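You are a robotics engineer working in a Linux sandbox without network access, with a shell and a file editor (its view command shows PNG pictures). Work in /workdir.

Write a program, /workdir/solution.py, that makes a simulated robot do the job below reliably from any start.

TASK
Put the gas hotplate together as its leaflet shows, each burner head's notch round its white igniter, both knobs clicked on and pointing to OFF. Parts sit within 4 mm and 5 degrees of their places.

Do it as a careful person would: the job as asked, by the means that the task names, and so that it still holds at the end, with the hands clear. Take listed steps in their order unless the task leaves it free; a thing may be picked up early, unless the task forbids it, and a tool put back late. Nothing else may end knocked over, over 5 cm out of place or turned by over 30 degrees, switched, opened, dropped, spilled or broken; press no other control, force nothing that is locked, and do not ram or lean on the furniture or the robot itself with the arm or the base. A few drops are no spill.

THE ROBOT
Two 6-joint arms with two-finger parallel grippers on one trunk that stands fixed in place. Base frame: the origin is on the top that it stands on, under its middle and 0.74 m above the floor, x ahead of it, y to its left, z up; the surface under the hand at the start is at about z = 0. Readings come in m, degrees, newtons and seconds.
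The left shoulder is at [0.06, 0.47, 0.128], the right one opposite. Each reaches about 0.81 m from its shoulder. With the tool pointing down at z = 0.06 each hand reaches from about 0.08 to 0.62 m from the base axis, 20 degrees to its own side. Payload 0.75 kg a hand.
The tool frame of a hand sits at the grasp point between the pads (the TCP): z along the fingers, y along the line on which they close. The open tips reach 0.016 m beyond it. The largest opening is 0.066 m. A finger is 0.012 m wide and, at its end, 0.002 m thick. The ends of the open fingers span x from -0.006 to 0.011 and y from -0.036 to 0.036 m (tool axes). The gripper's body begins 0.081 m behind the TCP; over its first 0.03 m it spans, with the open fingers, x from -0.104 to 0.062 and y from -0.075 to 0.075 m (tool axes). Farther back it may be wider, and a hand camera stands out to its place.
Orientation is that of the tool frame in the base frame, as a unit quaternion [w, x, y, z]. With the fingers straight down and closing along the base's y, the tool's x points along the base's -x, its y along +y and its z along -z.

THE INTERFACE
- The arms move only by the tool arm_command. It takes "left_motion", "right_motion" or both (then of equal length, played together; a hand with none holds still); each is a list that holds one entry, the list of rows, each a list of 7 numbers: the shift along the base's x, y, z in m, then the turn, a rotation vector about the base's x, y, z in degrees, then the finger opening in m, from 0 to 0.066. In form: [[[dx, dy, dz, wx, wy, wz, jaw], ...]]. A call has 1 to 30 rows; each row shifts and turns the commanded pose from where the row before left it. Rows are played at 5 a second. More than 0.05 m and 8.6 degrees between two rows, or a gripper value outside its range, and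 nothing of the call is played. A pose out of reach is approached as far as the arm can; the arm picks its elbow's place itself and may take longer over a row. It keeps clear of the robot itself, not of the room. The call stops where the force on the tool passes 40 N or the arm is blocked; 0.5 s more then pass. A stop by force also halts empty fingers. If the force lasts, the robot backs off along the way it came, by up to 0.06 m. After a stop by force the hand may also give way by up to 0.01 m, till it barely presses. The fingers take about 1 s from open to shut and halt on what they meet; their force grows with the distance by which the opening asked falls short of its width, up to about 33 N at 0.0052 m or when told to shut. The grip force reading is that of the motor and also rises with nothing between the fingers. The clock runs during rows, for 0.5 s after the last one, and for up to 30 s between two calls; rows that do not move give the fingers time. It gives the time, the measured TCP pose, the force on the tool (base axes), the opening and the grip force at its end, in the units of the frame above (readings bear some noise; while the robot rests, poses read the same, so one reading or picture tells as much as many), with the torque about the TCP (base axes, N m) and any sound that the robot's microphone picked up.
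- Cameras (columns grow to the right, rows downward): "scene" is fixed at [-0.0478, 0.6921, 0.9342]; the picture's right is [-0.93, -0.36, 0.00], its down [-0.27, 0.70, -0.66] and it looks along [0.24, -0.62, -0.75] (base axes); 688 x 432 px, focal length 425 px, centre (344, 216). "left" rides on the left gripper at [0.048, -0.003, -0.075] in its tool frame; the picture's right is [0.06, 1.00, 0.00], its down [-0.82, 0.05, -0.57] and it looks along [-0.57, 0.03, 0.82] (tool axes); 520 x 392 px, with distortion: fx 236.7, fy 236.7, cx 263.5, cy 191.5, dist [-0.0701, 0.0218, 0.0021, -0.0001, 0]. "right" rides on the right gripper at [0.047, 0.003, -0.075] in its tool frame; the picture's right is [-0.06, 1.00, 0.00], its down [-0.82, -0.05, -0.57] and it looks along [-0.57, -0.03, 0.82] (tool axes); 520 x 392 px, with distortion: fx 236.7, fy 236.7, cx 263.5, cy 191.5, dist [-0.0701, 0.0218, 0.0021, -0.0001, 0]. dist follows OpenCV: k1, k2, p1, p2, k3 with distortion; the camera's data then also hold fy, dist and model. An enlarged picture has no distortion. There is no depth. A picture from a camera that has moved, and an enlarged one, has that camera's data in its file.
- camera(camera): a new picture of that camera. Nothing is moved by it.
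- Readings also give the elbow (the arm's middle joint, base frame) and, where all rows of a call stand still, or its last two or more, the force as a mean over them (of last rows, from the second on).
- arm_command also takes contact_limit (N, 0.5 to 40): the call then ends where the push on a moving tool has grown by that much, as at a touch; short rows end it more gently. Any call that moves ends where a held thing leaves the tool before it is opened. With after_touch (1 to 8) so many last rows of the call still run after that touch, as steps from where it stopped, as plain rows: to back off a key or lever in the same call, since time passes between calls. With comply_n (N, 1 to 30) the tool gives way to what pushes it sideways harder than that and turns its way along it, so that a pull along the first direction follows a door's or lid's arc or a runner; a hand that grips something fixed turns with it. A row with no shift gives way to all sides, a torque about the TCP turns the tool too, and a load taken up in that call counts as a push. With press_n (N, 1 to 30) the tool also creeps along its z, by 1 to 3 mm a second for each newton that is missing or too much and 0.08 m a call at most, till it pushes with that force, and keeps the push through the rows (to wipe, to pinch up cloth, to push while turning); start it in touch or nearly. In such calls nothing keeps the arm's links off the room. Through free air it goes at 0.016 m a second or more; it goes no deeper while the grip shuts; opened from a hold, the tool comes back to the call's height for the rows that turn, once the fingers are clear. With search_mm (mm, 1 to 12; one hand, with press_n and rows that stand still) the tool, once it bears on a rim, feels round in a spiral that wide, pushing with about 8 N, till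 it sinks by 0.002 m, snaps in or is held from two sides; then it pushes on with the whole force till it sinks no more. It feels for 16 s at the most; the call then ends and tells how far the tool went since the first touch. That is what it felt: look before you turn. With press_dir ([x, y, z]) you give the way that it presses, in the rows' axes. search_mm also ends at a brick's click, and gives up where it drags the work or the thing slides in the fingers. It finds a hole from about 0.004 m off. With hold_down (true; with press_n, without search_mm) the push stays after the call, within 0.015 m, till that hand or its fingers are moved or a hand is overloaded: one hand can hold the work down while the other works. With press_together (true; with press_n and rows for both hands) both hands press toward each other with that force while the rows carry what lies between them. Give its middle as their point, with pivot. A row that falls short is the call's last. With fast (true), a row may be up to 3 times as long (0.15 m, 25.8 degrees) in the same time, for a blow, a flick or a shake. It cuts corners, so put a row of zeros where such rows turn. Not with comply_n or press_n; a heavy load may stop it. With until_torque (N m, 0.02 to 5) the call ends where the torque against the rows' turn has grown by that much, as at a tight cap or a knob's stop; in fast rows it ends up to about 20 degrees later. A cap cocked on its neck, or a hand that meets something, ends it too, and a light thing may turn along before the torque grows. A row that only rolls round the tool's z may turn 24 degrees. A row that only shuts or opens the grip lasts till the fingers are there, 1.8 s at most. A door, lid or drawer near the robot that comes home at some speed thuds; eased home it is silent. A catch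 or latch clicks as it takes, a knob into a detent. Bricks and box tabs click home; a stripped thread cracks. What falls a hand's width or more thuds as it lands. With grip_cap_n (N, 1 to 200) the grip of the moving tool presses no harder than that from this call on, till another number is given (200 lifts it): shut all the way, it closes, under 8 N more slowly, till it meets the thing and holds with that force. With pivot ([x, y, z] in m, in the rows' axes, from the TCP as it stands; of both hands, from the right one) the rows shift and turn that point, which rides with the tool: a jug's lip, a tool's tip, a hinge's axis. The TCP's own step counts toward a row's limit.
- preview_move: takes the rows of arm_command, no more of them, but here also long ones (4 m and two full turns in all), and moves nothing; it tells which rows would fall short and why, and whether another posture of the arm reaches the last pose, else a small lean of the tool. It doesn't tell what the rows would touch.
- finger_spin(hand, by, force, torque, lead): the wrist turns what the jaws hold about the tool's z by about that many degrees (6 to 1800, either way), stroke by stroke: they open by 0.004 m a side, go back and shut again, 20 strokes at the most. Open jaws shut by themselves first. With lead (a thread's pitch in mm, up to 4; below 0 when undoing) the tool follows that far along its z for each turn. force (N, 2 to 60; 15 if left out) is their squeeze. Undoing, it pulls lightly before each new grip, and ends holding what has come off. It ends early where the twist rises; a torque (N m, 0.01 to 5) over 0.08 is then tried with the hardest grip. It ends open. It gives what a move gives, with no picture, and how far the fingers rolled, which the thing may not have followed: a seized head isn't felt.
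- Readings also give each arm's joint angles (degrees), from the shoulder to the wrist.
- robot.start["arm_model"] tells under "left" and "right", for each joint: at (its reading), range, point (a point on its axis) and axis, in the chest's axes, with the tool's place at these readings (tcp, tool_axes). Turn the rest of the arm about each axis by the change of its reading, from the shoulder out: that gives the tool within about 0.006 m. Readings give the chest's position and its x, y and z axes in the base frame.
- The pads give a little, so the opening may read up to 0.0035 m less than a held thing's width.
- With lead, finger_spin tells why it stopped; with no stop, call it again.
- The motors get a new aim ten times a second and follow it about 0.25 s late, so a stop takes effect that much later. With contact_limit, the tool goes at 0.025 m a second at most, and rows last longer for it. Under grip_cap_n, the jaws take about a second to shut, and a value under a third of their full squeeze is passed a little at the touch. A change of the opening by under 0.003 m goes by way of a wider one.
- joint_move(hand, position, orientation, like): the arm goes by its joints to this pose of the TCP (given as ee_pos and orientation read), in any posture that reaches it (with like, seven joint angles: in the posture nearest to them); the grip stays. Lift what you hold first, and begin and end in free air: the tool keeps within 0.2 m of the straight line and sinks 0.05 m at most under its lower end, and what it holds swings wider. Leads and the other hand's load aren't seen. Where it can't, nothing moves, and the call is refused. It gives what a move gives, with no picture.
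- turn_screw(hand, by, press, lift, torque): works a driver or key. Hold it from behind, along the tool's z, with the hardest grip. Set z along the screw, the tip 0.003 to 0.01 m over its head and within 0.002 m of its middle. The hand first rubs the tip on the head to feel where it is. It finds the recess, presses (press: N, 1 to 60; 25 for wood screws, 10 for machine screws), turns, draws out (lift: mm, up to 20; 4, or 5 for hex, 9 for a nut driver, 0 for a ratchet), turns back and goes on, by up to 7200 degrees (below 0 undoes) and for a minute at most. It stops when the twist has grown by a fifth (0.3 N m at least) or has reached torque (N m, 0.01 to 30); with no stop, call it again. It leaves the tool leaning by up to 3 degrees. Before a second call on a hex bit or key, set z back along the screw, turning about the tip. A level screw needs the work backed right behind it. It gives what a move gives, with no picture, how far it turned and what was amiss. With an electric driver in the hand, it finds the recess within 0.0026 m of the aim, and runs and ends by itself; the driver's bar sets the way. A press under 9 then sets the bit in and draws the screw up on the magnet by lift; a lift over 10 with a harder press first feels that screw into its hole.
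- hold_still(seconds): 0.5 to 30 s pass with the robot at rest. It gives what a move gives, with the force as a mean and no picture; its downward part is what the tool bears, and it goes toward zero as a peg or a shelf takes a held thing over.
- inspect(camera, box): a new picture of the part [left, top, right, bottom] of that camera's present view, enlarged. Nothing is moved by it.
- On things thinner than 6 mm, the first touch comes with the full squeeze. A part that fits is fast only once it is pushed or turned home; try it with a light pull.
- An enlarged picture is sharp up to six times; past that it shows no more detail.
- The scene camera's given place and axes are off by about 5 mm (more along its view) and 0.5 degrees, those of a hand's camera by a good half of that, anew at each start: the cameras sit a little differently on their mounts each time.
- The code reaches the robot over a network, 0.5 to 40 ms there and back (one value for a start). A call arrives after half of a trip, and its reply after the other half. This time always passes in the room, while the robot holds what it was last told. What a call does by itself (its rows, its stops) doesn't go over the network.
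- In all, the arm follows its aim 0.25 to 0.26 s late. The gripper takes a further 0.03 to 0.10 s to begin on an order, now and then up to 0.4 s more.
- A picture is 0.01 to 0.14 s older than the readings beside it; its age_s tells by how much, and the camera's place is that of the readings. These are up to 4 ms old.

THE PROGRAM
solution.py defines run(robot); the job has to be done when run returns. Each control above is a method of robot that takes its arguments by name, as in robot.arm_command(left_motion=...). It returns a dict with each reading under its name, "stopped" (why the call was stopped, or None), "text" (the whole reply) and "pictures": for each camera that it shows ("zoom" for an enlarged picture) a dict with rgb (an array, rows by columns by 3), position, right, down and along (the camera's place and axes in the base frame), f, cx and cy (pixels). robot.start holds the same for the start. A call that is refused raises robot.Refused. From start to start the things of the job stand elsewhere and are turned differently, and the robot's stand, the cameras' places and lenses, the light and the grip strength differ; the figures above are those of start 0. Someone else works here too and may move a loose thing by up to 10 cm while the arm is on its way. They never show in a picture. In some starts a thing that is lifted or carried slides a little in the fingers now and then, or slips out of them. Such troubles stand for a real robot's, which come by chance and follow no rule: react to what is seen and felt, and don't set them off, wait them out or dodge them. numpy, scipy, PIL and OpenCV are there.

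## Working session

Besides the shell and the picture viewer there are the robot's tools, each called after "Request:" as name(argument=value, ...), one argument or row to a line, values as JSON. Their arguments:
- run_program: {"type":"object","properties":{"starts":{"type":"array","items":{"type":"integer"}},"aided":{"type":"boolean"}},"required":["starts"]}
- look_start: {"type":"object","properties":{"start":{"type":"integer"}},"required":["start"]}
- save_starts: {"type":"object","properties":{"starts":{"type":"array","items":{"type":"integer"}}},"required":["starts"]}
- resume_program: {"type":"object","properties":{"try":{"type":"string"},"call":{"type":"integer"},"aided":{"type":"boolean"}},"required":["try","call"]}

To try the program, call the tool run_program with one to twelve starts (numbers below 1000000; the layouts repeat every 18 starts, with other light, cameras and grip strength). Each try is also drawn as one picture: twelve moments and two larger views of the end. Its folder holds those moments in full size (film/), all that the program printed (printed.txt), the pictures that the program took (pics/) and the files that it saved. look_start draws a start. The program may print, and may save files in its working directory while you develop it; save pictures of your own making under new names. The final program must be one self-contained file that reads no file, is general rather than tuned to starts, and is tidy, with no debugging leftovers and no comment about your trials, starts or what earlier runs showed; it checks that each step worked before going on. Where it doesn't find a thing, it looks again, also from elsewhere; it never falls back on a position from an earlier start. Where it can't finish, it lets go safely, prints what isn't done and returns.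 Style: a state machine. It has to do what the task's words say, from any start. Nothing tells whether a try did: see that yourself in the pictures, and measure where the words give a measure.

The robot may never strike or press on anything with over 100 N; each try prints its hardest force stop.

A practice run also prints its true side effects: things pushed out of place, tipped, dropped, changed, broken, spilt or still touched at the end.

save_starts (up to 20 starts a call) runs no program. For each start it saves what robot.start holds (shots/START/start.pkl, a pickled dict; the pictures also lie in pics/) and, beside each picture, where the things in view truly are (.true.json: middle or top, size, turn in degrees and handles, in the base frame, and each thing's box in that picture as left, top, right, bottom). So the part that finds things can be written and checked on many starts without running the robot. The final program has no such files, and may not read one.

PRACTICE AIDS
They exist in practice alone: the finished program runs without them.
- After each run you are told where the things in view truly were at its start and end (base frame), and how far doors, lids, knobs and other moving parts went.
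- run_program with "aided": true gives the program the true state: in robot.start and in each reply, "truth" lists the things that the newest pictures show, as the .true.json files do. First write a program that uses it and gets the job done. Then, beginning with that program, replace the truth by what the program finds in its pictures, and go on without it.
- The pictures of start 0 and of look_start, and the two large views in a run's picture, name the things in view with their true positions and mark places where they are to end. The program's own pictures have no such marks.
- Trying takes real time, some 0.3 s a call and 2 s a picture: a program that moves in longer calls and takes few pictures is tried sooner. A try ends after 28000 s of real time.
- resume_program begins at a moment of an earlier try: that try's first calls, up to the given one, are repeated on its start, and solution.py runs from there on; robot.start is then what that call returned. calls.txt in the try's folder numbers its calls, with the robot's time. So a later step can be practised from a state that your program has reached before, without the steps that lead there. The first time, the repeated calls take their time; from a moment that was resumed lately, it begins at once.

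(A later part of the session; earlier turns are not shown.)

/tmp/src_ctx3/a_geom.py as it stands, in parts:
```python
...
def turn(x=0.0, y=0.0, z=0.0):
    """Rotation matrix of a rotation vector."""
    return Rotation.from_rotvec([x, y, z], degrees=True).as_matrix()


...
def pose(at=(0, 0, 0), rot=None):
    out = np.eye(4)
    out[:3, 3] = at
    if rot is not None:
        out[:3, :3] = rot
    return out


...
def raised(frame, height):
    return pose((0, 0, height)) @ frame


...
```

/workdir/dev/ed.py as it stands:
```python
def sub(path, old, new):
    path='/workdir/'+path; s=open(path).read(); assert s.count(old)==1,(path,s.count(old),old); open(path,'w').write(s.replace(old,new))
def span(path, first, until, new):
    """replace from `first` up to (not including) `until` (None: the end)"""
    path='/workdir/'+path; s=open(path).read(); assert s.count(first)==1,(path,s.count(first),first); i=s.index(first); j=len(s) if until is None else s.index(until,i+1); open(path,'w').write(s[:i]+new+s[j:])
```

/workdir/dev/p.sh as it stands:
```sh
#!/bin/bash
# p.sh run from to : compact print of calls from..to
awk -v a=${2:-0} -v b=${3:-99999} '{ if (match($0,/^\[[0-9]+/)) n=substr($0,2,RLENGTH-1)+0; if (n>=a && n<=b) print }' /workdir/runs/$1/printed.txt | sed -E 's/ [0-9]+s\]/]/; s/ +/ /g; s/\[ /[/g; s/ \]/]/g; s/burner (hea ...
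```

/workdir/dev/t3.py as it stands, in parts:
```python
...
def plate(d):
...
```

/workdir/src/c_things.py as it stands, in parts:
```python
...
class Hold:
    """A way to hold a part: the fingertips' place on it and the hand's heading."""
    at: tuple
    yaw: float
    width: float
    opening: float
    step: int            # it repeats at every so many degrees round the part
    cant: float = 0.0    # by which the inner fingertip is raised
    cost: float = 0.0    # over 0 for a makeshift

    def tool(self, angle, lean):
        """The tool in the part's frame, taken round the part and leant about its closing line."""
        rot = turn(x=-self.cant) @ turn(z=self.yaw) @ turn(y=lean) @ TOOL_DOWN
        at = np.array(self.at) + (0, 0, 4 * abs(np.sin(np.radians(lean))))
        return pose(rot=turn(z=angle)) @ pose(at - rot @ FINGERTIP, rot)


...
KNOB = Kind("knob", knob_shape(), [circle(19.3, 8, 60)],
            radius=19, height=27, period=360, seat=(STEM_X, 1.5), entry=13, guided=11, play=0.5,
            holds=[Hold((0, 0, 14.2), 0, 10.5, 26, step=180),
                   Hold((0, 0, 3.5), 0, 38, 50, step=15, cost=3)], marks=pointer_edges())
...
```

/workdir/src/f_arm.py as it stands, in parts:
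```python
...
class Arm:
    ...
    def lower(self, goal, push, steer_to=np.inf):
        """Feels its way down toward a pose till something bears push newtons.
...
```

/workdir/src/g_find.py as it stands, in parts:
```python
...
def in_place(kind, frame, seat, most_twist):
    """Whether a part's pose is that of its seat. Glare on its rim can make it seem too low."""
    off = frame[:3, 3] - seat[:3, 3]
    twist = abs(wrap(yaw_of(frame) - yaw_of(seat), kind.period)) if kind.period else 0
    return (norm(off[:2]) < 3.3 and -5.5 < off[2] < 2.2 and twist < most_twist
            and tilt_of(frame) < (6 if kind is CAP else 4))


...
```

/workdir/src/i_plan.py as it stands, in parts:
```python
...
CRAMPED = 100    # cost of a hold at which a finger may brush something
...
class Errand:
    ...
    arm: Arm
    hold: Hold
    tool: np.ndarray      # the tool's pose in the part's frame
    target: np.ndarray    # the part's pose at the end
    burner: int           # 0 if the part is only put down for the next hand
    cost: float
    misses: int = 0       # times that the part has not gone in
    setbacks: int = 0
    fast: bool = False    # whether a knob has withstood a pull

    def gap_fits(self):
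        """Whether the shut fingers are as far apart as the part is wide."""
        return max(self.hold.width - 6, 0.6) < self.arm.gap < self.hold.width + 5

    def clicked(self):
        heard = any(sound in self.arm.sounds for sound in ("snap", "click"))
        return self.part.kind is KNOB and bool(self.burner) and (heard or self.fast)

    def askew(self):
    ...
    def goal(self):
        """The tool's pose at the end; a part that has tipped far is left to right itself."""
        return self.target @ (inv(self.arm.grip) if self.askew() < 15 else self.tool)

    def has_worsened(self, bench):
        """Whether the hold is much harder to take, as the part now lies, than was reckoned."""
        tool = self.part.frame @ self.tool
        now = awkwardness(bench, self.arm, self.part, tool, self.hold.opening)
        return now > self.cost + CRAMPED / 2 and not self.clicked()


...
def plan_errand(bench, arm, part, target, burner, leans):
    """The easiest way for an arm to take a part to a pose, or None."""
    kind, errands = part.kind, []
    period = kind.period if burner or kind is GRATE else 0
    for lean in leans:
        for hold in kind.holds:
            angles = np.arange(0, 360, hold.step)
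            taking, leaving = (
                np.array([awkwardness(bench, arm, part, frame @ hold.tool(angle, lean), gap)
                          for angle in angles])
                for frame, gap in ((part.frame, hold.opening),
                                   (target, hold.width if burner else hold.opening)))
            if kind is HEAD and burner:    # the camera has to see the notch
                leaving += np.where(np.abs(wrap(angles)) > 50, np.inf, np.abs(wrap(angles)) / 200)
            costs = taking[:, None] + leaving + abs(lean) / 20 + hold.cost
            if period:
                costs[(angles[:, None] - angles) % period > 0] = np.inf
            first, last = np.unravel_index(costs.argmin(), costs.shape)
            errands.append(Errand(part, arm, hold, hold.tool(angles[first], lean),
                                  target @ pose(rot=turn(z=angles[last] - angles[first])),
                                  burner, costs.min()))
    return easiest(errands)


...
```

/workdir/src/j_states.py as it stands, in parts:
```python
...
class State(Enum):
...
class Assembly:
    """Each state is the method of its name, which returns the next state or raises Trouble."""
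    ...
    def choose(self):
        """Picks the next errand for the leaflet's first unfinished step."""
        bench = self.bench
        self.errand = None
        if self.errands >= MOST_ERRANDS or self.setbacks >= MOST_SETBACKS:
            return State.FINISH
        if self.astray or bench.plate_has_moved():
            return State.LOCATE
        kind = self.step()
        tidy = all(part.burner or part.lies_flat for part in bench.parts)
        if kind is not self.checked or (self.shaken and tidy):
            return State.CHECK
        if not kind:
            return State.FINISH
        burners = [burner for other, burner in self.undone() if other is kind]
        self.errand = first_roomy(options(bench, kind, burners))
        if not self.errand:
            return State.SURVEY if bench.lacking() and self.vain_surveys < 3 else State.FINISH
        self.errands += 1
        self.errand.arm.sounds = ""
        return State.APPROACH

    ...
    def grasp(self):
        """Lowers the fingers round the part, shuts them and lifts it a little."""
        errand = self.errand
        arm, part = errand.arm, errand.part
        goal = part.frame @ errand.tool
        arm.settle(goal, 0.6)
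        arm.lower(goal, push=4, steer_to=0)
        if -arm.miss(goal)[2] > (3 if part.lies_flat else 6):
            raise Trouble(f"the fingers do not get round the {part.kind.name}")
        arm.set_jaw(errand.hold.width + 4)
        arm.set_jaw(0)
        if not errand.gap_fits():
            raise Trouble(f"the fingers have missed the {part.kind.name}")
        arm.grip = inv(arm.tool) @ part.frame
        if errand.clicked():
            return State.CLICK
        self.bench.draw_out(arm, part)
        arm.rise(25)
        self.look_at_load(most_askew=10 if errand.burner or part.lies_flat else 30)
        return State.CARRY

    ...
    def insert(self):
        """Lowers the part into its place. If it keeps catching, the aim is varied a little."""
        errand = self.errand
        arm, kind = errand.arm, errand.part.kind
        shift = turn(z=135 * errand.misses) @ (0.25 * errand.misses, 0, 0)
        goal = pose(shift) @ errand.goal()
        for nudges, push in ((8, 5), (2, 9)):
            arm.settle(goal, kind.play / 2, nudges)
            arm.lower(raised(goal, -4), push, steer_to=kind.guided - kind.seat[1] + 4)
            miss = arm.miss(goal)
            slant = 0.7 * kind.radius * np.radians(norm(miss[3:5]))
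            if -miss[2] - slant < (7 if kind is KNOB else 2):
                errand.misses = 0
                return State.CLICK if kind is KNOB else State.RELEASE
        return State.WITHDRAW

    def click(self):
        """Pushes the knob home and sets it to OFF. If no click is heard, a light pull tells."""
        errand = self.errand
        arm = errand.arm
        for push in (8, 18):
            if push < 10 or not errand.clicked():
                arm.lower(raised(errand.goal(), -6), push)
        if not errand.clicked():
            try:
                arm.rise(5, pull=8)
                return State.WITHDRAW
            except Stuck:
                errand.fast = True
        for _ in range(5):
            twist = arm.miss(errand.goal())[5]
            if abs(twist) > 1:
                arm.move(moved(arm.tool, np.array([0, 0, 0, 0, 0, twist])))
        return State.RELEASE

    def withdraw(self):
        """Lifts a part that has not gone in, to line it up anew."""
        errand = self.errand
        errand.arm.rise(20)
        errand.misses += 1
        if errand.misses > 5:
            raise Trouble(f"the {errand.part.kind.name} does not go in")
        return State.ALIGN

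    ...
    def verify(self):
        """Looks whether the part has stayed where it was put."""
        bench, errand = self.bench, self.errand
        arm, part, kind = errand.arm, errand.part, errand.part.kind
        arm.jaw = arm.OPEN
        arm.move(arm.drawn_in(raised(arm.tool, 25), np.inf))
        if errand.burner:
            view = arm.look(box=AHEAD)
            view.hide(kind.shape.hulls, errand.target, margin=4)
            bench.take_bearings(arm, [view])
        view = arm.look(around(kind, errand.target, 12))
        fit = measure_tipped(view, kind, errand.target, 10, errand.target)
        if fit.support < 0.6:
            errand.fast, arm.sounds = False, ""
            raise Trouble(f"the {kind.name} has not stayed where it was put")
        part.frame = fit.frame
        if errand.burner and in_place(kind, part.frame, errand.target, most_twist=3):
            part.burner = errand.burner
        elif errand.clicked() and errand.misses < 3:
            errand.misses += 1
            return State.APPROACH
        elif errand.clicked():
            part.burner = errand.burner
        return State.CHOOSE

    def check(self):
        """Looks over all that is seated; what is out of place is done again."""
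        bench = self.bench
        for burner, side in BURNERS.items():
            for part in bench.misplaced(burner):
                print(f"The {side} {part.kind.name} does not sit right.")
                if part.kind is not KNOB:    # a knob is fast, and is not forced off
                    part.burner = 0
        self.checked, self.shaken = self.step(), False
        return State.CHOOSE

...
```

```bash
cd /workdir && cat src/h_bench.py; cat dev/x_redo.py dev/x_short.py dev/plan_test.py
```

```text
# --------------------------------------------------------------------------
# What is known of the worktop
# --------------------------------------------------------------------------

AHEAD = [60, 0, 460, 300]    # the part of a hand's picture that the fingers leave fairly free


@dataclass(eq=False)
class Part:
    kind: Kind
    frame: np.ndarray
    burner: int = 0    # 1 or -1 once it sits on the left or the right burner

    @property
    def lies_flat(self):
        """Whether it lies level on the worktop."""
        return self.frame[2, 3] < 8 and tilt_of(self.frame) < 5


class Bench:
    """The hotplate, the leaflet, the parts, and the cameras' ways of finding them."""

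    def __init__(self, robot):
        self.robot = robot
        self.arms = [Arm(robot, side) for side in ("left", "right")]
        self.lens = robot.start["pictures"]["scene"]
        self.scene_frame = camera_frame(self.lens)
        self.scene_agrees = False    # whether the scene camera has been matched to the hands'
        self.plate = self.leaflet = None
        self.parts = []
        self.hints = []      # (kind, place) at which a lacking part may be
        self.mishaps = []    # poses of the tool at which something went wrong

    def scene(self, points=None):
        """The scene camera's view, enlarged on some points."""
        box = box_round(View(self.lens, self.scene_frame), points)
        picture = self.robot.inspect(camera="scene", box=box)["pictures"]["zoom"]
        view = View(picture, self.scene_frame)
        for arm in self.arms:
            view.hide(arm.hulls(), np.eye(4))
        return view

    def clearance(self, points, but=None):
        """How far the points stay from everything but the worktop and one part."""
        things = [(part.kind.shape, part.frame) for part in self.parts if part is not but]
        things += [(PLATE, self.plate), (LEAFLET, self.leaflet)]
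        distances = [shape.solid(*apply(inv(frame), points).T).min()
                     for shape, frame in things if frame is not None]
        return min([stand_clearance(points), *distances])

    def travel(self, arm, goal, load=None):
        """Takes the hand over a pose by the lowest way that keeps it and its load clear."""
        cargo = apply(arm.grip, load.kind.shape.points) if load else [FINGERTIP]
        points = np.vstack([hand_points(arm.gap), cargo])
        start, ways = arm.tool, []
        for level in (45, 70, 95, 110, 125, 160, 200):
            ends = [raised(end, max(level - apply(end, points)[:, 2].min(), 0))
                    for end in (start, goal)]
            for radius in (None, 480, 400, 300):
                way = [arm.drawn_in(end, np.inf) for end in ends]
                way[1:1] = [arm.drawn_in(end, radius) for end in ends if radius]
                if min(map(arm.room, way)) < 2:
                    continue
                path = arm.route(way, 25)[len(arm.route(way[:1], 25)) - 1:]
                swept = np.array([apply(arm.tool_at(joints), points) for joints in path])
                ways.append((min(self.clearance(swept, load),
                                 shoulder_clearance(swept[:, -len(cargo):]) + 12), way))
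                if ways[-1][0] > 18:
                    break
            if ways and ways[-1][0] > 18:
                break
        if not ways or max(clear for clear, _ in ways) < 3:
            raise Trouble("no clear way for the hand")
        best = max(clear for clear, _ in ways)
        way = next(way for clear, way in ways if clear > min(best - 2, 18))
        for _ in range(4):
            if way[0][2, 3] - arm.tool[2, 3] > 5:
                arm.move(way[0])
        arm.move(*way[1:], speed=22 if load else 40)

    def draw_out(self, arm, load):
        """Draws a part that lies under an arm's shoulder clear of it, so that it can be lifted."""
        cargo = apply(load.frame, load.kind.shape.points)
        points = np.vstack([apply(arm.tool, hand_points(arm.gap)), cargo])
        least = min(self.clearance(points, load), 4)
        shifts = [turn(z=angle) @ (length, 0, 0)
                  for length in range(0, 45, 8) for angle in range(0, 360, 20)]
        shifts.sort(key=lambda shift: norm(shift) / 20 - min(shoulder_clearance(cargo + shift), 12))
        shift = next(shift for shift in shifts if least <= self.clearance(
            np.array([points + shift / 2, points + shift]), load) + 0.1)
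        if norm(shift) and load.lies_flat:
            arm.rise(3)
            arm.move(pose(shift) @ arm.tool, speed=8)
            load.frame = pose(shift) @ load.frame

    @staticmethod
    def station(arm, angle, radius, height, pitch):
        """A pose given round the arm's shoulder, the angle counting toward the other arm."""
        rot = turn(z=-np.sign(arm.shoulder[1]) * angle)
        return pose(np.r_[arm.shoulder[:2], height] + rot @ (radius, 0, 0),
                    rot @ turn(y=-pitch) @ TOOL_DOWN)

    def park(self, arm):
        """Takes the hand up and over to its own side."""
        arm.fix = np.eye(4)
        rest = self.station(arm, -22, 340, 190, 0)
        if norm(between(arm.tool, rest)) > 30:
            self.travel(arm, rest)

    def call_on(self, arm):
        """Gives an arm the worktop to itself, and opens its hand."""
        for other in self.arms:
            if other is not arm:
                self.park(other)
        arm.fix, arm.jaw = np.eye(4), arm.OPEN

    def nearest_arms(self, point):
        return sorted(self.arms, key=lambda arm: norm(point[:2] - arm.shoulder[:2]))

    def lookouts(self, scene=True):
        """Ways to look at the middle of the worktop: the scene camera, then each hand's."""
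        if scene:
            yield self.scene
        for arm in self.arms:
            self.call_on(arm)
            self.travel(arm, self.station(arm, 60, 300, 300, 15))
            yield arm.look

    def hotplate(self, their_edges=True):
        """The shape of the hotplate with the parts that sit on it."""
        return joined(PLATE, [(part.kind.shape, inv(self.plate) @ part.frame)
                              for part in self.parts if part.burner], their_edges)

    def find_plate(self, look):
        """Searches a camera's view for the hotplate; tells whether it is found."""
        overhead = Overhead.of_worktop(look(), grain=3.5)
        for _, guess in overhead.search(PLATE_PLAN, PLATE_HEIGHT, range(0, 360, 2), 0.15, 2):
            fit = Fit([look(apply(guess, 1.08 * PLATE.hulls[0]))], self.hotplate(), guess,
                      (20, 20, 15, 3, 3, 5), slack=5)
            if fit.support > 0.5 and fit.count > 200:
                self.move_plate(pose((*fit.frame[:2, 3], PLATE_HEIGHT), turn(z=yaw_of(fit.frame))))
                return True
        return False

    def move_plate(self, frame):
        for part in self.parts:
            if part.burner:
                part.frame = frame @ inv(self.plate) @ part.frame
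        self.plate = frame

    def plate_has_moved(self):
        """Whether the scene camera shows that the hotplate has left its place."""
        if not self.scene_agrees:
            return False
        view, shape = self.scene(apply(self.plate, 1.1 * PLATE.hulls[0])), self.hotplate()
        fit = Fit([view], shape, self.plate, (10, 10, 1, 0.3, 0.3, 2), slack=4)
        shift = norm(between(self.plate, fit.frame)[:2])
        return fit.count > 250 and (fit.support < 0.4 or shift > 9)

    def find_leaflet(self, look):
        """Looks for the board behind the hotplate, so as to keep the hands off it."""
        view = look(apply(self.plate, block((80, 400), (-380, 380), (-62, 210))))
        view.hide(PLATE.hulls, self.plate)
        starts = []
        for x, y, yaw in block((130, 190), (-100, 0, 100), range(-9, 10, 3)):
            guess = self.plate @ pose((x, y, -PLATE_HEIGHT), turn(z=yaw))
            start, score = view.slide(LEAFLET, guess, 70)
            middle = apply(start, (76, 0, 132))
            shift = view.on_level(view.project(middle), 132)[0] - middle
            starts.append((score, pose(shift) @ start))
        starts.sort(key=lambda entry: -entry[0])
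        fit = max((Fit([view], LEAFLET, start, (50, 50, 0.3, 0.03, 0.03, 8), slack=10)
                   for _, start in starts[:8]), key=lambda fit: fit.support)
        if fit.support > 0.45:
            self.leaflet = fit.frame
        return fit.support > 0.45

    def sight_fingers(self, arm):
        """Corrects the camera's place on the hand by where it sees the fingertips."""
        sights = []
        for opening in (66, 45, 30):
            arm.set_jaw(opening)
            view = arm.look(apply(arm.tool, block((-8, 18), (-42, 42), (-8, 18))))
            view.frame = arm.given_mount
            view.hidden[:] = 0
            sights.append((view, finger_shape(arm.gap)))
        arm.set_jaw(arm.OPEN)
        fingers = measure_fingers(sights)
        if fingers is not None:
            arm.mount = inv(fingers) @ arm.given_mount
        return fingers is not None

    def aim(self, arm, target, distance, yaw, pitch):
        """Points a hand's camera at a place, if it can; yaw counts from straight out."""
        rot = turn(z=arm.outward(target) + yaw) @ turn(y=-pitch) @ TOOL_DOWN
        camera = pose(rot=rot) @ arm.mount
        goal = arm.drawn_in(pose(target - distance * camera[:3, 2] - camera[:3, 3], rot), np.inf)
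        if arm.room(goal) < 2 or self.clearance(apply(goal, hand_points(arm.OPEN))) < 35:
            return False
        self.travel(arm, goal)
        return True

    def sight_plate(self, arm):
        """Views the hotplate from several postures; gives (arm, joints, hotplate in camera)."""
        side = np.sign(apply(inv(self.plate), arm.shoulder)[1])
        shape, sightings, fingers_seen = self.hotplate(), [], False
        self.call_on(arm)
        for x, y, distance, yaw, pitch in (
                (-30, 30, 230, 50, -5), (-60, 0, 190, 55, -5), (-30, 60, 200, -70, -10),
                (-40, 60, 270, -10, 15), (-30, 80, 180, 0, -20), (-30, 70, 200, 120, -10),
                (-40, 70, 220, 80, 12)):
            if not self.aim(arm, apply(self.plate, (x, side * y, 0)), distance, side * yaw, pitch):
                continue
            fingers_seen = fingers_seen or self.sight_fingers(arm)
            view = arm.look(box=AHEAD)
            fits = []
            for twist in (-4, 0, 4):
                start = view.slide(shape, self.plate @ pose(rot=turn(z=twist)), 45)[0]
                fits.append(Fit([view], shape, start, (20, 20, 20, 6, 6, 6), slack=5))
            fit = max(fits, key=lambda fit: fit.support)
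            if fit.support > 0.6 and fit.count > 200:
                sightings.append((arm, arm.joints, inv(view.frame) @ fit.frame))
        self.park(arm)
        return sightings if fingers_seen else []

    def calibrate(self, sightings):
        """Solves for the joint offsets and the hotplate's pose; gives the mean miss in mm."""
        def unpack(values):
            plate = moved(self.plate, np.r_[values[:2], 0, 0, 0, values[2]])
            own = dict(zip(self.arms, values[3:].reshape(2, 12)))
            return (plate, {arm: own[arm][:6] for arm in own},
                    {arm: moved(np.eye(4), own[arm][6:]) @ arm.mount for arm in own})

        def misses(values):
            plate, offsets, mounts = unpack(values)
            return np.array([
                between(plate, arm.chain.forward(joints + offsets[arm])[0] @ mounts[arm] @ seen)
                for arm, joints, seen in sightings])

        spread = np.r_[15, 15, 2, np.tile([2, 0.7, 0.7, 4, 4, 5, 0.2, 0.2, 0.2, 0.3, 0.3, 0.2], 2)]
        noise = np.array([0.5, 0.5, 0.5, 0.15, 0.15, 0.15])
        values = least_squares(lambda v: np.r_[(misses(v) / noise).ravel(), v / spread],
                               np.zeros(len(spread)), loss="soft_l1", f_scale=2).x
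        miss = norm(misses(values)[:, :3], axis=1).mean()
        plate, offsets, mounts = unpack(values)
        self.move_plate(plate)
        for arm in self.arms:
            arm.offsets, arm.mount = offsets[arm], mounts[arm]
        return miss

    def correct_scene_camera(self):
        """Moves the scene camera so that it sees the hotplate where it is, if it sees enough."""
        self.scene_frame = camera_frame(self.lens)
        view, shape = self.scene(apply(self.plate, 1.2 * PLATE.hulls[0])), self.hotplate()
        start = view.slide(shape, self.plate, 50)[0]
        fit = Fit([view], shape, start, (20, 20, 15, 3, 3, 5), slack=5)
        if fit.support < 0.55 or fit.count < 300:
            return False

        def misses(step):
            placed = moved(self.scene_frame, step) @ inv(self.scene_frame) @ fit.frame
            return np.r_[between(self.plate, placed) / (1, 1, 1, 0.3, 0.3, 0.1),
                         step / (6, 6, 6, 0.5, 0.5, 0.5)]

        self.scene_frame = moved(self.scene_frame, least_squares(misses, np.zeros(6)).x)
        return True

    def lacking(self):
        return [kind for kind in LEAFLET_ORDER if sum(p.kind is kind for p in self.parts) < 2]

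    def taken(self, kind, frame):
        """Whether something known is already where this part would be."""
        middle = apply(frame, (0, 0, kind.height / 2))
        fixtures = [(PLATE, self.plate)] + [(LEAFLET, self.leaflet)] * (self.leaflet is not None)
        if any(shape.solid(*apply(inv(place), middle)) < 3 for shape, place in fixtures):
            return True
        if any(norm(middle[:2] - arm.shoulder[:2]) < 90 for arm in self.arms):
            return True
        return any(norm(middle[:2] - part.frame[:2, 3]) < 0.6 * max(kind.radius, part.kind.radius)
                   for part in self.parts)

    def rests(self, kind, frame, within):
        """Whether a new part at this pose would lie on something, neither afloat nor sunk in."""
        if any(part.kind is kind and norm(part.frame[:3, 3] - frame[:3, 3]) < kind.height
               for part in self.parts):
            return False
        points = apply(frame, kind.shape.points)
        lowest, clear = points[:, 2].min(), self.clearance(points)
        on_worktop = abs(lowest) < within + 4 and clear > -within
        return on_worktop or (0 < lowest < 110 and abs(clear) < within)

    def add(self, kind, frame):
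        self.parts.append(Part(kind, frame))
        self.hints = [(hinted, place) for hinted, place in self.hints
                      if hinted is not kind or norm(place[:2] - frame[:2, 3]) > 60]

    def forget(self, part, place):
        """Takes a part for lost, to be looked for near a place."""
        if part in self.parts:
            self.parts.remove(part)
            self.hints.insert(0, (part.kind, place))

    def spot(self, arm):
        """Adds the parts that a hand sees lying on the worktop, each checked in a close view."""
        view = arm.look()
        view.hide(PLATE.hulls, self.plate)
        overhead = Overhead.of_worktop(view, grain=1.25)
        for kind in (PAN, GRATE, KNOB, HEAD, CAP):
            if kind not in self.lacking():
                continue
            yaws = range(0, 90, 3) if kind is GRATE else (0,)
            for _, guess in overhead.search(kind.plan, 0, yaws, 0.25, 4):
                if kind not in self.lacking() or self.taken(kind, guess):
                    continue
                if (redness(view, guess) > 0.5) != (kind is KNOB):
                    continue
                close = arm.look(around(kind, guess, 20))
                fit = measure(close, kind, guess, 8, LYING, turned=True)
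                if self.taken(kind, fit.frame):
                    continue
                if believable(close, kind, fit):
                    self.add(kind, fit.frame)
                elif fit.support > 0.75 and fit.count > 60:
                    self.hints.append((kind, fit.frame[:3, 3]))

    def spot_askew(self, arm, kind, near, reach=110):
        """Adds a part that a hand sees near a place, lying on or against something."""
        view = arm.look(drum(reach + kind.radius, 0, 90, near[:2]))
        guesses = []
        for guess in search_askew(view, kind, near, reach):
            if len(guesses) < 30 and self.rests(kind, guess, within=14):
                if sum(norm(guess[:3, 3] - other[:3, 3]) < 15 for other in guesses) < 6:
                    guesses.append(guess)
        fits = [measure(view, kind, guess, 5, LOOSE, turned=True) for guess in guesses]
        fits = [fit for fit in fits if fit.support > 0.5 and self.rests(kind, fit.frame, within=7)]
        for fit in sorted(fits, key=lambda fit: -fit.support * min(fit.count, 120))[:3]:
            close = arm.look(around(kind, fit.frame, 15))
            guess = measure(close, kind, fit.frame, 3, LOOSE, turned=True).frame
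            fit = measure_tipped(close, kind, guess, 3, guess)
            if believable(close, kind, fit) and self.rests(kind, fit.frame, within=5):
                self.add(kind, fit.frame)
                return

    def sweep(self, arm, stations):
        """Looks down on the worktop from some stations, as long as a part is lacking."""
        for station in stations:
            if self.lacking():
                self.call_on(arm)
                self.travel(arm, self.station(arm, *station))
                self.spot(arm)

    def circle_round(self, place, distance):
        """Takes the nearer hand's camera to up to three sides of a place, yielding at each."""
        arm, sides = self.nearest_arms(place)[0], 0
        self.call_on(arm)
        side = np.sign(arm.shoulder[1])
        for yaw, pitch in ((0, -15), (110, -10), (-70, -10), (55, -5), (-120, -15), (0, 12)):
            if sides < 3 and self.aim(arm, place, distance, side * yaw, pitch):
                sides += 1
                yield arm

    def follow_hints(self):
        """Looks closely at the places where a lacking part may be."""
        for _ in range(8):
            self.hints = [hint for hint in self.hints if hint[0] in self.lacking()]
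            if not self.hints:
                return
            (kind, place), known = self.hints.pop(0), len(self.parts)
            for arm in self.circle_round(np.r_[place[:2], 40], 240):
                self.spot(arm)
                if len(self.parts) == known:
                    self.spot_askew(arm, kind, place)
                if len(self.parts) > known:
                    break
            self.hints = [(hinted, other) for hinted, other in self.hints
                          if hinted is not kind or norm(other[:2] - place[:2]) > 40]

    def seated(self, kind, burner):
        return next((p for p in self.parts if p.kind is kind and p.burner == burner), None)

    def seat(self, kind, burner):
        """The pose in which a part belongs; a cap goes by its head."""
        seat = self.plate @ pose((kind.seat[0], burner * BURNER_Y, kind.seat[1]))
        if kind is CAP and self.seated(HEAD, burner):
            seat[:2, 3] = apply(self.seated(HEAD, burner).frame, (0, 0, HEAD.height))[:2]
        return seat

    def take_bearings(self, arm, views):
        """Corrects the arm by where the hotplate shows in its views; tells whether it does.

        The parts on it have some play, so they count only where too little else shows.
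        """
        for shape, least in ((self.hotplate(their_edges=False), 100), (self.hotplate(), 60)):
            starts = (self.plate, views[0].slide(shape, self.plate, 12)[0])
            fit = max((Fit(views, shape, self.plate, (5, 5, 5, 0.15, 0.15, 0.5), start=start)
                       for start in starts), key=lambda fit: fit.support)
            if fit.support > 0.55 and fit.count > least:
                arm.fix = self.plate @ inv(fit.frame) @ arm.fix
                return True
        return False

    def misplaced(self, burner):
        """Measures a burner's parts anew; gives those that most views show out of place."""
        parts = [self.seated(kind, burner) for kind in reversed(LEAFLET_ORDER)]
        fits = {part: [] for part in parts if part}
        middle = apply(self.plate, (-20, burner * BURNER_Y, 10))
        for arm in self.circle_round(middle, 190) if fits else ():
            if not self.take_bearings(arm, [arm.look(box=AHEAD)]):
                continue
            for count, part in enumerate(fits):
                view = arm.look(around(part.kind, part.frame, 8))
                for above in list(fits)[:count]:
                    view.hide(above.kind.shape.hulls, above.frame, margin=0.5)
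                fit = measure(view, part.kind, part.frame, 4 * part.kind.play, (2, 2, 1, 1, 1, 3))
                fits[part] += [fit] * (fit.count > 50)
        wrong = []
        for part, seen in fits.items():
            right = [between(part.frame, fit.frame) for fit in seen if fit.support > 0.5
                     and in_place(part.kind, fit.frame, self.seat(part.kind, burner), 3.8)]
            if 2 * len(right) < len(seen):
                wrong.append(part)
            elif right:
                part.frame = moved(part.frame, np.median(right, axis=0) * (1, 1, 0, 0, 0, 1))
        return wrong


_mis = Bench.misplaced; _once = []
def _misplaced(b, burner):
    r = _mis(b, burner)
    k = int(b.plate[0, 3] * 1000) % 4
    if not _once and burner == (1, -1)[k % 2]:
        _once.append(1); r.append(b.seated((HEAD, PAN)[k // 2], burner))
    return r
Bench.misplaced = _misplaced

MOST_SETBACKS = 7
from core import *
import sys,time
KIND={'drip pan':PAN,'burner head':HEAD,'burner cap':CAP,'small grate':GRATE,'red knob':KNOB}
def things(s):
    T={}
    for c in('scene','left','right'):
        for t in json.load(open(f'../shots/{s}/pics/000_{c}.true.json'))['things']: T[(t['name'],*t['centre'])]=t
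    return list(T.values())
def setup(s):
    class R: start=pickle.load(open(f'../shots/{s}/start.pkl','rb'))
    A=Assembly(R); b=A.bench
    for t in things(s):
        F=pose((t['centre'][0]*1000,t['centre'][1]*1000,0),turn(z=t['yaw']+90))
        if 'gas' in t['name']: b.plate=F@pose((21.5,0,62))
        elif 'leaf' in t['name']: b.leaflet=F@pose((-96.5,0,0))
        elif t['name'] in KIND: b.parts.append(Part(KIND[t['name']],F))
    return A,b
def move(arm,*g,**k): arm.joints=arm.route(g)[-1]; arm.last=g
Arm.move=move
Bench.plate_has_moved=lambda b: False
if __name__=='__main__':
  for s in map(int,sys.argv[1:]):
    A,b=setup(s); t=time.time(); out=[]
    try:
      for a in b.arms: b.park(a)
      while A.choose() is State.APPROACH:
        e=A.errand; a=e.arm
        for o in b.arms:
            if o is not a: b.park(o)
        a.gap=66; b.travel(a,raised(e.part.frame@e.tool,70)); a.move(raised(e.part.frame@e.tool,25)); a.grip=inv(e.tool); a.gap=e.hold.width
        b.travel(a,e.target@e.tool,e.part); z=(a.tool@a.grip)[2,3]; n=len(a.last); a.grip=None; a.gap=66; a.move(raised(e.target@e.tool,55))
        e.part.frame=e.target; e.part.burner=e.burner
        out.append(f"{e.part.kind.name.split()[-1][0]}{a.side[0].upper()}{e.burner or tuple(map(int,e.target[:2,3]))} c{e.cost:.1f} z{z:.0f}{'v'*(n>1)}"+(f' lean{180-tilt_of(e.tool):.0f}' if tilt_of(e.tool)<179 else ''))
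    except Trouble as x: out.append('TROUBLE '+str(x))
    print(s,len(b.parts),sum(bool(p.burner) for p in b.parts),f'{time.time()-t:.0f}s',' | '.join(out))
```

```bash
cd /workdir/dev && cat ed.py | head -20; python3 - <<'E'
from ed import *
sub('src/i_plan.py','''    fast: bool = False    # whether a knob has withstood a pull
''','')
sub('src/i_plan.py','''        heard = any(sound in self.arm.sounds for sound in ("snap", "click"))
        return self.part.kind is KNOB and bool(self.burner) and (heard or self.fast)
''','''        """Whether a knob has been heard to click on, and not to pop off since."""
        snap, click, pop = map(self.arm.sounds.rfind, ("snap", "click", "pop"))
        return self.part.kind is KNOB and bool(self.burner) and max(snap, click) > pop
''')
sub('src/i_plan.py','''        return now > self.cost + CRAMPED / 2 and not self.clicked()
''','''        return now > self.cost + CRAMPED / 2
''')
sub('src/i_plan.py','''abs(lean) / 20 + hold.cost
''','''abs(lean) / 20 + hold.cost * (4 if burner else 1)
''')
sub('src/c_things.py','''# over 0 for a makeshift
''','''# over 0 for a makeshift, in which the part may turn
''')
sub('src/j_states.py','''        if errand.clicked():
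            return State.CLICK
        self.bench.draw_out''','''        self.bench.draw_out''')
sub('src/j_states.py','''                errand.misses = 0
''','')
span('src/j_states.py','    def click(self):','    def withdraw(self):','''    def click(self):
        """Pushes the knob home, harder if it has not been heard to click."""
        errand = self.errand
        for push in (8, 18):
            errand.arm.lower(raised(errand.goal(), -6), push)
            if errand.clicked():
                return State.RELEASE
        return State.WITHDRAW

''')
sub('src/j_states.py','''            errand.fast, arm.sounds = False, ""
''','''            arm.sounds = ""
''')
span('src/j_states.py','        if errand.burner and in_place(kind, part.frame, errand.target, most_twist=3):','    def check(self):','''        home = errand.clicked() if kind is KNOB else errand.burner
        if home and in_place(kind, part.frame, errand.target, most_twist=3):
            part.burner = errand.burner
        return State.CHOOSE

''')
sub('src/j_states.py','''                if part.kind is not KNOB:    # a knob is fast, and is not forced off
                    part.burner = 0
''','''                part.burner = 0
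''')
E
cd /workdir; grep -n "fast\b" src/*.py; sed -n '/def click/,/def withdraw/p;/def verify/,/def recover/p' src/j_states.py; grep -n "def in_place" -A14 src/g_find.py
cat > dev/x_twist.py <<'E'

_ch = Assembly.choose; _ve = Assembly.verify; _tw = {'n': 0}
def _choose(a):
    r = _ch(a)
    e = a.errand
    if r is State.APPROACH and e.part.kind is KNOB and e.burner:
        _tw['n'] += 1; k = int(a.bench.plate[0, 3] * 1000) % 4
        if _tw['n'] == 1 + k % 2:
            _tw['t'] = (e, e.target); e.target = e.target @ pose(rot=turn(z=(8, -8)[k // 2])); print('INJECT twist')
    return r
def _verify(a):
    if 't' in _tw and _tw['t'][0] is a.errand: a.errand.target = _tw['t'][1]
    return _ve(a)
Assembly.choose = _choose; Assembly.verify = _verify
E
cd dev && time python3 plan_test.py 9 0 3 5 7 8 2>&1 | cut -c1-420
```

```text
def sub(path, old, new):
    path='/workdir/'+path; s=open(path).read(); assert s.count(old)==1,(path,s.count(old),old); open(path,'w').write(s.replace(old,new))
def span(path, first, until, new):
    """replace from `first` up to (not including) `until` (None: the end)"""
    path='/workdir/'+path; s=open(path).read(); assert s.count(first)==1,(path,s.count(first),first); i=s.index(first); j=len(s) if until is None else s.index(until,i+1); open(path,'w').write(s[:i]+new+s[j:])
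    def click(self):
        """Pushes the knob home, harder if it has not been heard to click."""
        errand = self.errand
        for push in (8, 18):
            errand.arm.lower(raised(errand.goal(), -6), push)
            if errand.clicked():
                return State.RELEASE
        return State.WITHDRAW

    def withdraw(self):
    def verify(self):
        """Looks whether the part has stayed where it was put."""
        bench, errand = self.bench, self.errand
        arm, part, kind = errand.arm, errand.part, errand.part.kind
        arm.jaw = arm.OPEN
        arm.move(arm.drawn_in(raised(arm.tool, 25), np.inf))
        if errand.burner:
            view = arm.look(box=AHEAD)
            view.hide(kind.shape.hulls, errand.target, margin=4)
            bench.take_bearings(arm, [view])
        view = arm.look(around(kind, errand.target, 12))
        fit = measure_tipped(view, kind, errand.target, 10, errand.target)
        if fit.support < 0.6:
            arm.sounds = ""
            raise Trouble(f"the {kind.name} has not stayed where it was put")
        part.frame = fit.frame
        home = errand.clicked() if kind is KNOB else errand.burner
        if home and in_place(kind, part.frame, errand.target, most_twist=3):
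            part.burner = errand.burner
        return State.CHOOSE

    def check(self):
        """Looks over all that is seated; what is out of place is done again."""
        bench = self.bench
        for burner, side in BURNERS.items():
            for part in bench.misplaced(burner):
                print(f"The {side} {part.kind.name} does not sit right.")
                part.burner = 0
        self.checked, self.shaken = self.step(), False
        return State.CHOOSE

    def recover(self):
161:def in_place(kind, frame, seat, most_twist):
162-    """Whether a part's pose is that of its seat. Glare on its rim can make it seem too low."""
163-    off = frame[:3, 3] - seat[:3, 3]
164-    twist = abs(wrap(yaw_of(frame) - yaw_of(seat), kind.period)) if kind.period else 0
165-    return (norm(off[:2]) < 3.3 and -5.5 < off[2] < 2.2 and twist < most_twist
166-            and tilt_of(frame) < (6 if kind is CAP else 4))
167-
168-
169-def believable(view, kind, fit):
170-    """Whether a fit has found a part of this kind, seen well enough to be sure."""
171-    eye = view.frame[:3, 3] - fit.frame[:3, 3]
172-    in_view = view.free(view.project(around(kind, fit.frame, 0))).mean()
173-    if fit.count < (60 if in_view > 0.6 else 200) or unit(eye)[2] < 0.55:
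174-        return False
175-    return fit.support > 0.68 and (redness(view, fit.frame) > 0.5) == (kind is KNOB)
9 10 2 9s pL1 c3.2 z95 | pL(132, -70) c4.8 z95 | pR-1 c3.2 z95
0 10 2 4s pL1 c3.1 z95 | pR-1 c3.9 z95
3 10 2 9s pL1 c3.2 z95 | pL(120, 100) c4.9 z70v | pR-1 c3.3 z95
5 9 2 3s pL1 c3.1 z95 | pL-1 c3.7 z95
7 10 2 3s pL1 c3.1 z95 | pL-1 c3.4 z95v
8 10 2 3s pL1 c3.1 z95 | pL-1 c3.4 z95
real	0m31.147s
user	0m31.125s
sys	0m0.168s
```

```bash
cd /workdir && W=200 dev/p.sh 037_start422 862 900 | cut -c1-200; echo ------; W=200 dev/p.sh 037_start393 853 935 | cut -c1-200; for s in 225 351; do echo $s; W=200 dev/p.sh 037_start$s 1150 1300 | grep -E "meas (knob|head)" | tail -12 | cut -c1-150; done
```

```text
[863] rise 0.0/5 4.1/-7 stray 0.42
[868] rise 0.0/-4 3.6/-7 8.5/-7 16.6/-7 25.5/-7 stray 0.94
[869] load grate True sup 0.8 0.8 1 at [101.8 -251.5 25.7] d [0.5 0.3 0.5 0.4 0.4 -0.1] | T [-8.2 3.5 -1.3] yaw 0.6 tilt 0
[869] grip vs plan [0.1 -0.1 -1.4 -0. -0.2 0.3] gap 40.0
[869] CARRY
[872] PUT_DOWN
[873] load grate True sup 0.58 0.76 2 at [81. 103. 195.1] d [-0.4 3.3 1.6 8.4 0.1 0.] | T [-7.1 3.1 0.9] yaw 0.2 tilt 8
[874] REPLY {'stopped in row 8 (right hand)': 'the held thing left the tool; the commanded pose is now the measured one'}
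PUT_DOWN: stopped in row 8 (right hand): the held thing left the tool; the commanded pose is now the measured one
[874] RECOVER
[880] rise 0.0/-2 0.9/-0 4.1/-2 9.0/-2 17.5/-2 stray 0.63
RECOVER: a pose is out of reach
[880] RECOVER
[880] CHOOSE
[881] plate moved False sup 0.8 1579 [0.58 0.86 -0.78 -0.1 -0.01 -0.]
[881] CHECK
[885] bearings True 1 sup 0.9 253 [-0.13 -0.13 0.47 0.02 -0.02 0.03]
[886] meas cap sup 0.92 149 at [312.4 127.3 76.4] yaw -59.9 tilt 2.1 d [-0. 0.1 -0.1 0.1 -1.2 0.] | T [-8.8 3.4 -0.1] yaw 0.0 tilt 0
[887] meas head sup 0.96 72 at [311.9 126.7 61.3] yaw -0.2 tilt 1.2 d [-0. 0. -0.4 0.5 1.3 0.1] | T [-7.9 2.6 -0.7] yaw -0.2 tilt 0
[888] meas pan sup 0.91 269 at [313.2 126.9 52.7] yaw -29.9 tilt 0.1 d [-0. 0. -0.3 -0.1 -0.2 -0.] | T [-7.8 2.9 -0.3] yaw 0.0 tilt 0
[890] bearings True 1 sup 0.91 235 [0.42 0.12 -0.64 0.14 -0.07 0.04]
[891] meas cap sup 0.79 152 at [312. 126.3 76.8] yaw -59.9 tilt 1.0 d [-0.5 -1. 0.2 1.4 0.2 0.] | T [-9.1 2.2 0.3] yaw 0.0 tilt 0
[892] meas head sup 0.97 69 at [312.8 127.3 58.3] yaw -3.1 tilt 1.4 d [0.8 0.7 -3.4 -1.4 0.9 -2.9] | T [-7.1 3.5 -3.7] yaw -3.1 tilt 0
[893] meas pan sup 0.94 294 at [313.4 126.9 52.3] yaw -29.9 tilt 0.2 d [0.1 0. -0.7 0. -0.4 -0.] | T [-7.7 2.9 -0.7] yaw 0.0 tilt 0
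[896] bearings True 1 sup 0.82 259 [-0.41 -0.05 0.02 -0.08 0.03 -0.09]
[897] meas cap sup 0.87 149 at [312.5 126.9 76.] yaw -59.9 tilt 2.8 d [0.1 -0.3 -0.6 -1.4 -1.1 0.] | T [-8.7 3.2 -0.6] yaw 0.0 tilt 0
[898] meas head sup 0.86 96 at [311.8 126.4 60.8] yaw -0.3 tilt 0.3 d [-0.1 -0.3 -0.8 0.1 0.4 -0.1] | T [-8.1 2.3 -1.2] yaw -0.3 tilt 0
[899] meas pan sup 0.92 271 at [313.2 126.8 52.6] yaw -29.9 tilt 0.4 d [-0.1 -0.1 -0.4 -0.1 -0.6 -0.] | T [-7.9 2.8 -0.4] yaw 0.0 tilt 0
------
[853] REPLY {'stopped in row 15 (right hand)': 'the held thing left the tool; the commanded pose is now the measured one'}
CARRY: stopped in row 15 (right hand): the held thing left the tool; the commanded pose is now the measured one
[853] RECOVER
[860] rise 0.0/1 5.0/-3 9.9/-1 20.3/-3 23.5/-2 27.2/-1 stray 2.05
[860] SURVEY
[864] ADD grate [330.1 -186.6 64.8] tilt 46 | T [2. -5.5 -0.6] yaw -1.1 tilt 46
[864] askew grate near [326. -156. 126.] 32 best 0.83 cpu 50
[864] CHOOSE
[865] plate moved False sup 0.7 1052 [-0.7 0.91 0.11 0.24 -0.03 0.22]
[865] APPROACH grate right burner -1 from [330. -187. 65.] to [374. -108. 56.] cost 6.62 lean 5 yaws 137 89
[868] meas grate sup 0.81 307 at [330.4 -185.2 64.7] yaw -42.9 tilt 46.0 d [0.3 1.4 -0.1 -0. -0.2 0.1] | T [2.3 -4.1 -0.7] yaw -0.9 tilt 46
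[872] meas grate sup 0.85 313 at [330.5 -185. 64.8] yaw -43.0 tilt 45.9 d [0.1 0.2 0.1 -0.1 -0.1 -0.1] | T [2.3 -3.9 -0.6] yaw -1.0 tilt 46
[877] meas grate sup 0.84 286 at [330.6 -185.2 65.1] yaw -42.8 tilt 46.1 d [0.1 -0.2 0.3 0.2 0. 0.1] | T [2.4 -4.1 -0.4] yaw -0.8 tilt 46
[877] GRASP
[892] lower 27.0/1 25.2/2 23.4/3 21.4/2 19.7/2 17.8/3 17.4/7 stray 0.81
GRASP: the fingers do not get round the grate
[892] RECOVER
[898] rise 0.0/5 1.9/-3 6.4/-4 11.8/-3 22.1/-3 24.9/-3 stray 1.34
[898] SURVEY
[902] ADD grate [329.8 -185.9 65.3] tilt 46 | T [1.7 -4.9 -0.2] yaw -1.0 tilt 46
[902] askew grate near [331. -185. 65.] 32 best 0.82 cpu 52
[902] CHOOSE
[903] plate moved False sup 0.7 1052 [-0.59 0.8 0.02 0.25 -0.04 0.23]
[903] APPROACH grate right burner -1 from [330. -186. 65.] to [374. -108. 56.] cost 6.66 lean 5 yaws -43 -91
[905] meas grate sup 0.83 238 at [330.3 -184.3 65.3] yaw -42.9 tilt 46.2 d [0.5 1.6 0. 0. -0.1 -0.] | T [2.2 -3.3 -0.1] yaw -0.9 tilt 46
[909] meas grate sup 0.81 227 at [330.4 -184.8 65.3] yaw -42.9 tilt 46.1 d [0. -0.5 -0.1 -0.1 -0.1 -0.] | T [2.2 -3.8 -0.2] yaw -0.9 tilt 46
[914] meas grate sup 0.84 210 at [330.4 -184.6 65.2] yaw -42.9 tilt 46.2 d [0. 0.2 -0.1 0. 0. 0.] | T [2.3 -3.6 -0.3] yaw -0.9 tilt 46
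[914] GRASP
[931] lower 29.2/1 28.3/2 26.8/2 24.4/2 22.7/3 20.7/3 19.7/2 17.8/2 16.6/3 15.4/4 14.1/5 10.6/3 8.1/2 6.7/2 5.1/2 2.3/2 1.3/2 -0.3/3 stray 1.49
225
[1159] meas knob sup 0.92 107 at [257.3 22.3 65.4] yaw 0.0 tilt 0.6 d [-0.2 0. 0.1 0.3 -0. -0.4] | T [-4.6 -0.8 -1.1] yaw 0.0 tilt 0
[1162] meas head sup 0.98 57 at [365.6 23.9 62.] yaw 0.1 tilt 0.6 d [0. 0.1 0.3 0.3 0.7 0.1] | T [-4.3 0.8 0.] yaw 1.1 tilt 0
[1166] meas knob sup 0.89 133 at [257.2 22.3 65.] yaw 0.3 tilt 0.5 d [-0.3 0. -0.4 -0.4 -0.2 -0.1] | T [-4.7 -0.6 -1.5] yaw 0.3 tilt 0
[1169] meas head sup 0.98 53 at [365.7 23.9 60.7] yaw -0.2 tilt 0.6 d [0.1 -0. -1.1 -0.5 1.2 -0.2] | T [-4.2 0.9 -1.3] yaw 0.8 tilt 0
[1174] meas knob sup 0.89 199 at [256. 22. 64.] yaw 0.7 tilt 0.1 d [-1.5 -0.2 -1.3 0.1 -0.5 0.3] | T [-6. -1. -2.5] yaw 0.7 tilt 0
[1177] meas head sup 0.77 81 at [365. 23.7 60.2] yaw -0.6 tilt 2.7 d [-0.6 -0.2 -1.5 2.1 -0.6 -0.6] | T [-5.2 0.3 -1.8] yaw 0.4 tilt 0
[1183] meas knob sup 0.89 188 at [258.7 -153.7 64.6] yaw 0.9 tilt 0.6 d [-0.3 0.1 -0.3 -0. 0.2 0.1] | T [-3.2 -0.6 -1.9] yaw 0.9 tilt 0
[1186] meas head sup 0.96 56 at [367.3 -152.3 60.8] yaw 0.7 tilt 0.4 d [-0.1 -0. -0.4 -0.6 0.3 0.1] | T [-2.7 -0.3 -1.2] yaw 0.7 tilt 0
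[1190] meas knob sup 0.99 72 at [258.5 -154.1 64.4] yaw 1.7 tilt 0.6 d [-0.5 -0.3 -0.5 0.3 0.2 0.9] | T [-3.4 -1.2 -2.1] yaw 1.7 tilt 0
[1193] meas head sup 0.95 56 at [367.3 -152.2 61.5] yaw 0.3 tilt 0.5 d [-0.1 0.1 0.3 0.1 0.3 -0.3] | T [-2.6 -0.3 -0.5] yaw 0.3 tilt 0
[1198] meas knob sup 0.96 150 at [258.2 -153.4 64.4] yaw 1.0 tilt 0.2 d [-0.8 0.4 -0.5 0.1 -0.5 0.3] | T [-3.8 -0.4 -2.1] yaw 1.0 tilt 0
[1201] meas head sup 0.91 80 at [367. -152. 61.7] yaw 0.5 tilt 0.9 d [-0.4 0.3 0.5 -1.2 0. -0.1] | T [-3. 0.1 -0.3] yaw 0.5 tilt 0
351
[1175] meas knob sup 0.95 117 at [258. 22.4 65.3] yaw 0.2 tilt 0.3 d [-0.3 -0.1 0. -0. -0.1 0.1] | T [-4. -0.6 -1.2] yaw 0.2 tilt 0
[1178] meas head sup 0.95 58 at [366.9 23.6 61.1] yaw 0.7 tilt 1.0 d [0.2 -0.5 0.1 -0.5 0.4 0.1] | T [-3. -0.3 -0.9] yaw 0.7 tilt 0
[1182] meas knob sup 0.9 138 at [257.9 22.6 65.] yaw 0.4 tilt 0.6 d [-0.3 0.1 -0.3 -0.4 0.1 0.3] | T [-4. -0.3 -1.5] yaw 0.4 tilt 0
[1185] meas head sup 0.98 53 at [366.9 24.7 59.9] yaw 0.5 tilt 0.3 d [0.2 0.6 -1.1 0.3 -0.2 -0.] | T [-3. 0.7 -2.1] yaw 0.5 tilt 0
[1190] meas knob sup 0.96 179 at [257.3 22.3 64.5] yaw 0.3 tilt 0.2 d [-1. -0.2 -0.7 -0.2 -0.3 0.3] | T [-4.7 -0.6 -2.] yaw 0.3 tilt 0
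[1193] meas head sup 0.84 81 at [366.5 23.9 61.5] yaw 1.0 tilt 1.9 d [-0.2 -0.2 0.5 0.8 -2.2 0.5] | T [-3.8 -0.2 -0.5] yaw 1.0 tilt 0
[1199] meas knob sup 0.9 198 at [259.6 -153.5 64.8] yaw 1.3 tilt 0.4 d [-0.2 0.1 -0.1 0.2 -0. 0.2] | T [-2.3 -0.4 -1.7] yaw 0.3 tilt 0
[1202] meas head sup 0.96 57 at [368. -151.9 61.1] yaw 0.3 tilt 0.9 d [-0. -0.2 -0.2 -1.2 0.2 -0.] | T [-1.9 0.2 -0.9] yaw 0.3 tilt 0
[1206] meas knob sup 0.98 93 at [259.4 -153.8 64.5] yaw 2.0 tilt 0.5 d [-0.4 -0.3 -0.4 0.3 -0. 0.9] | T [-2.5 -0.8 -2.] yaw 1.0 tilt 0
[1209] meas head sup 0.95 55 at [368.1 -151.7 61.6] yaw 0.3 tilt 0.4 d [0.1 0.1 0.3 -0. 0.3 0.] | T [-1.8 0.3 -0.4] yaw 0.3 tilt 0
[1214] meas knob sup 0.96 142 at [259.2 -153.2 64.5] yaw 1.6 tilt 0.1 d [-0.6 0.4 -0.4 0.2 -0.5 0.4] | T [-2.8 -0.1 -2.] yaw 0.6 tilt 0
[1217] meas head sup 0.76 85 at [368. -151.7 61.6] yaw 0.3 tilt 1.3 d [-0. 0. 0.3 -1.6 -0.3 -0.] | T [-2. 0.5 -0.4] yaw 0.3 tilt 0
```

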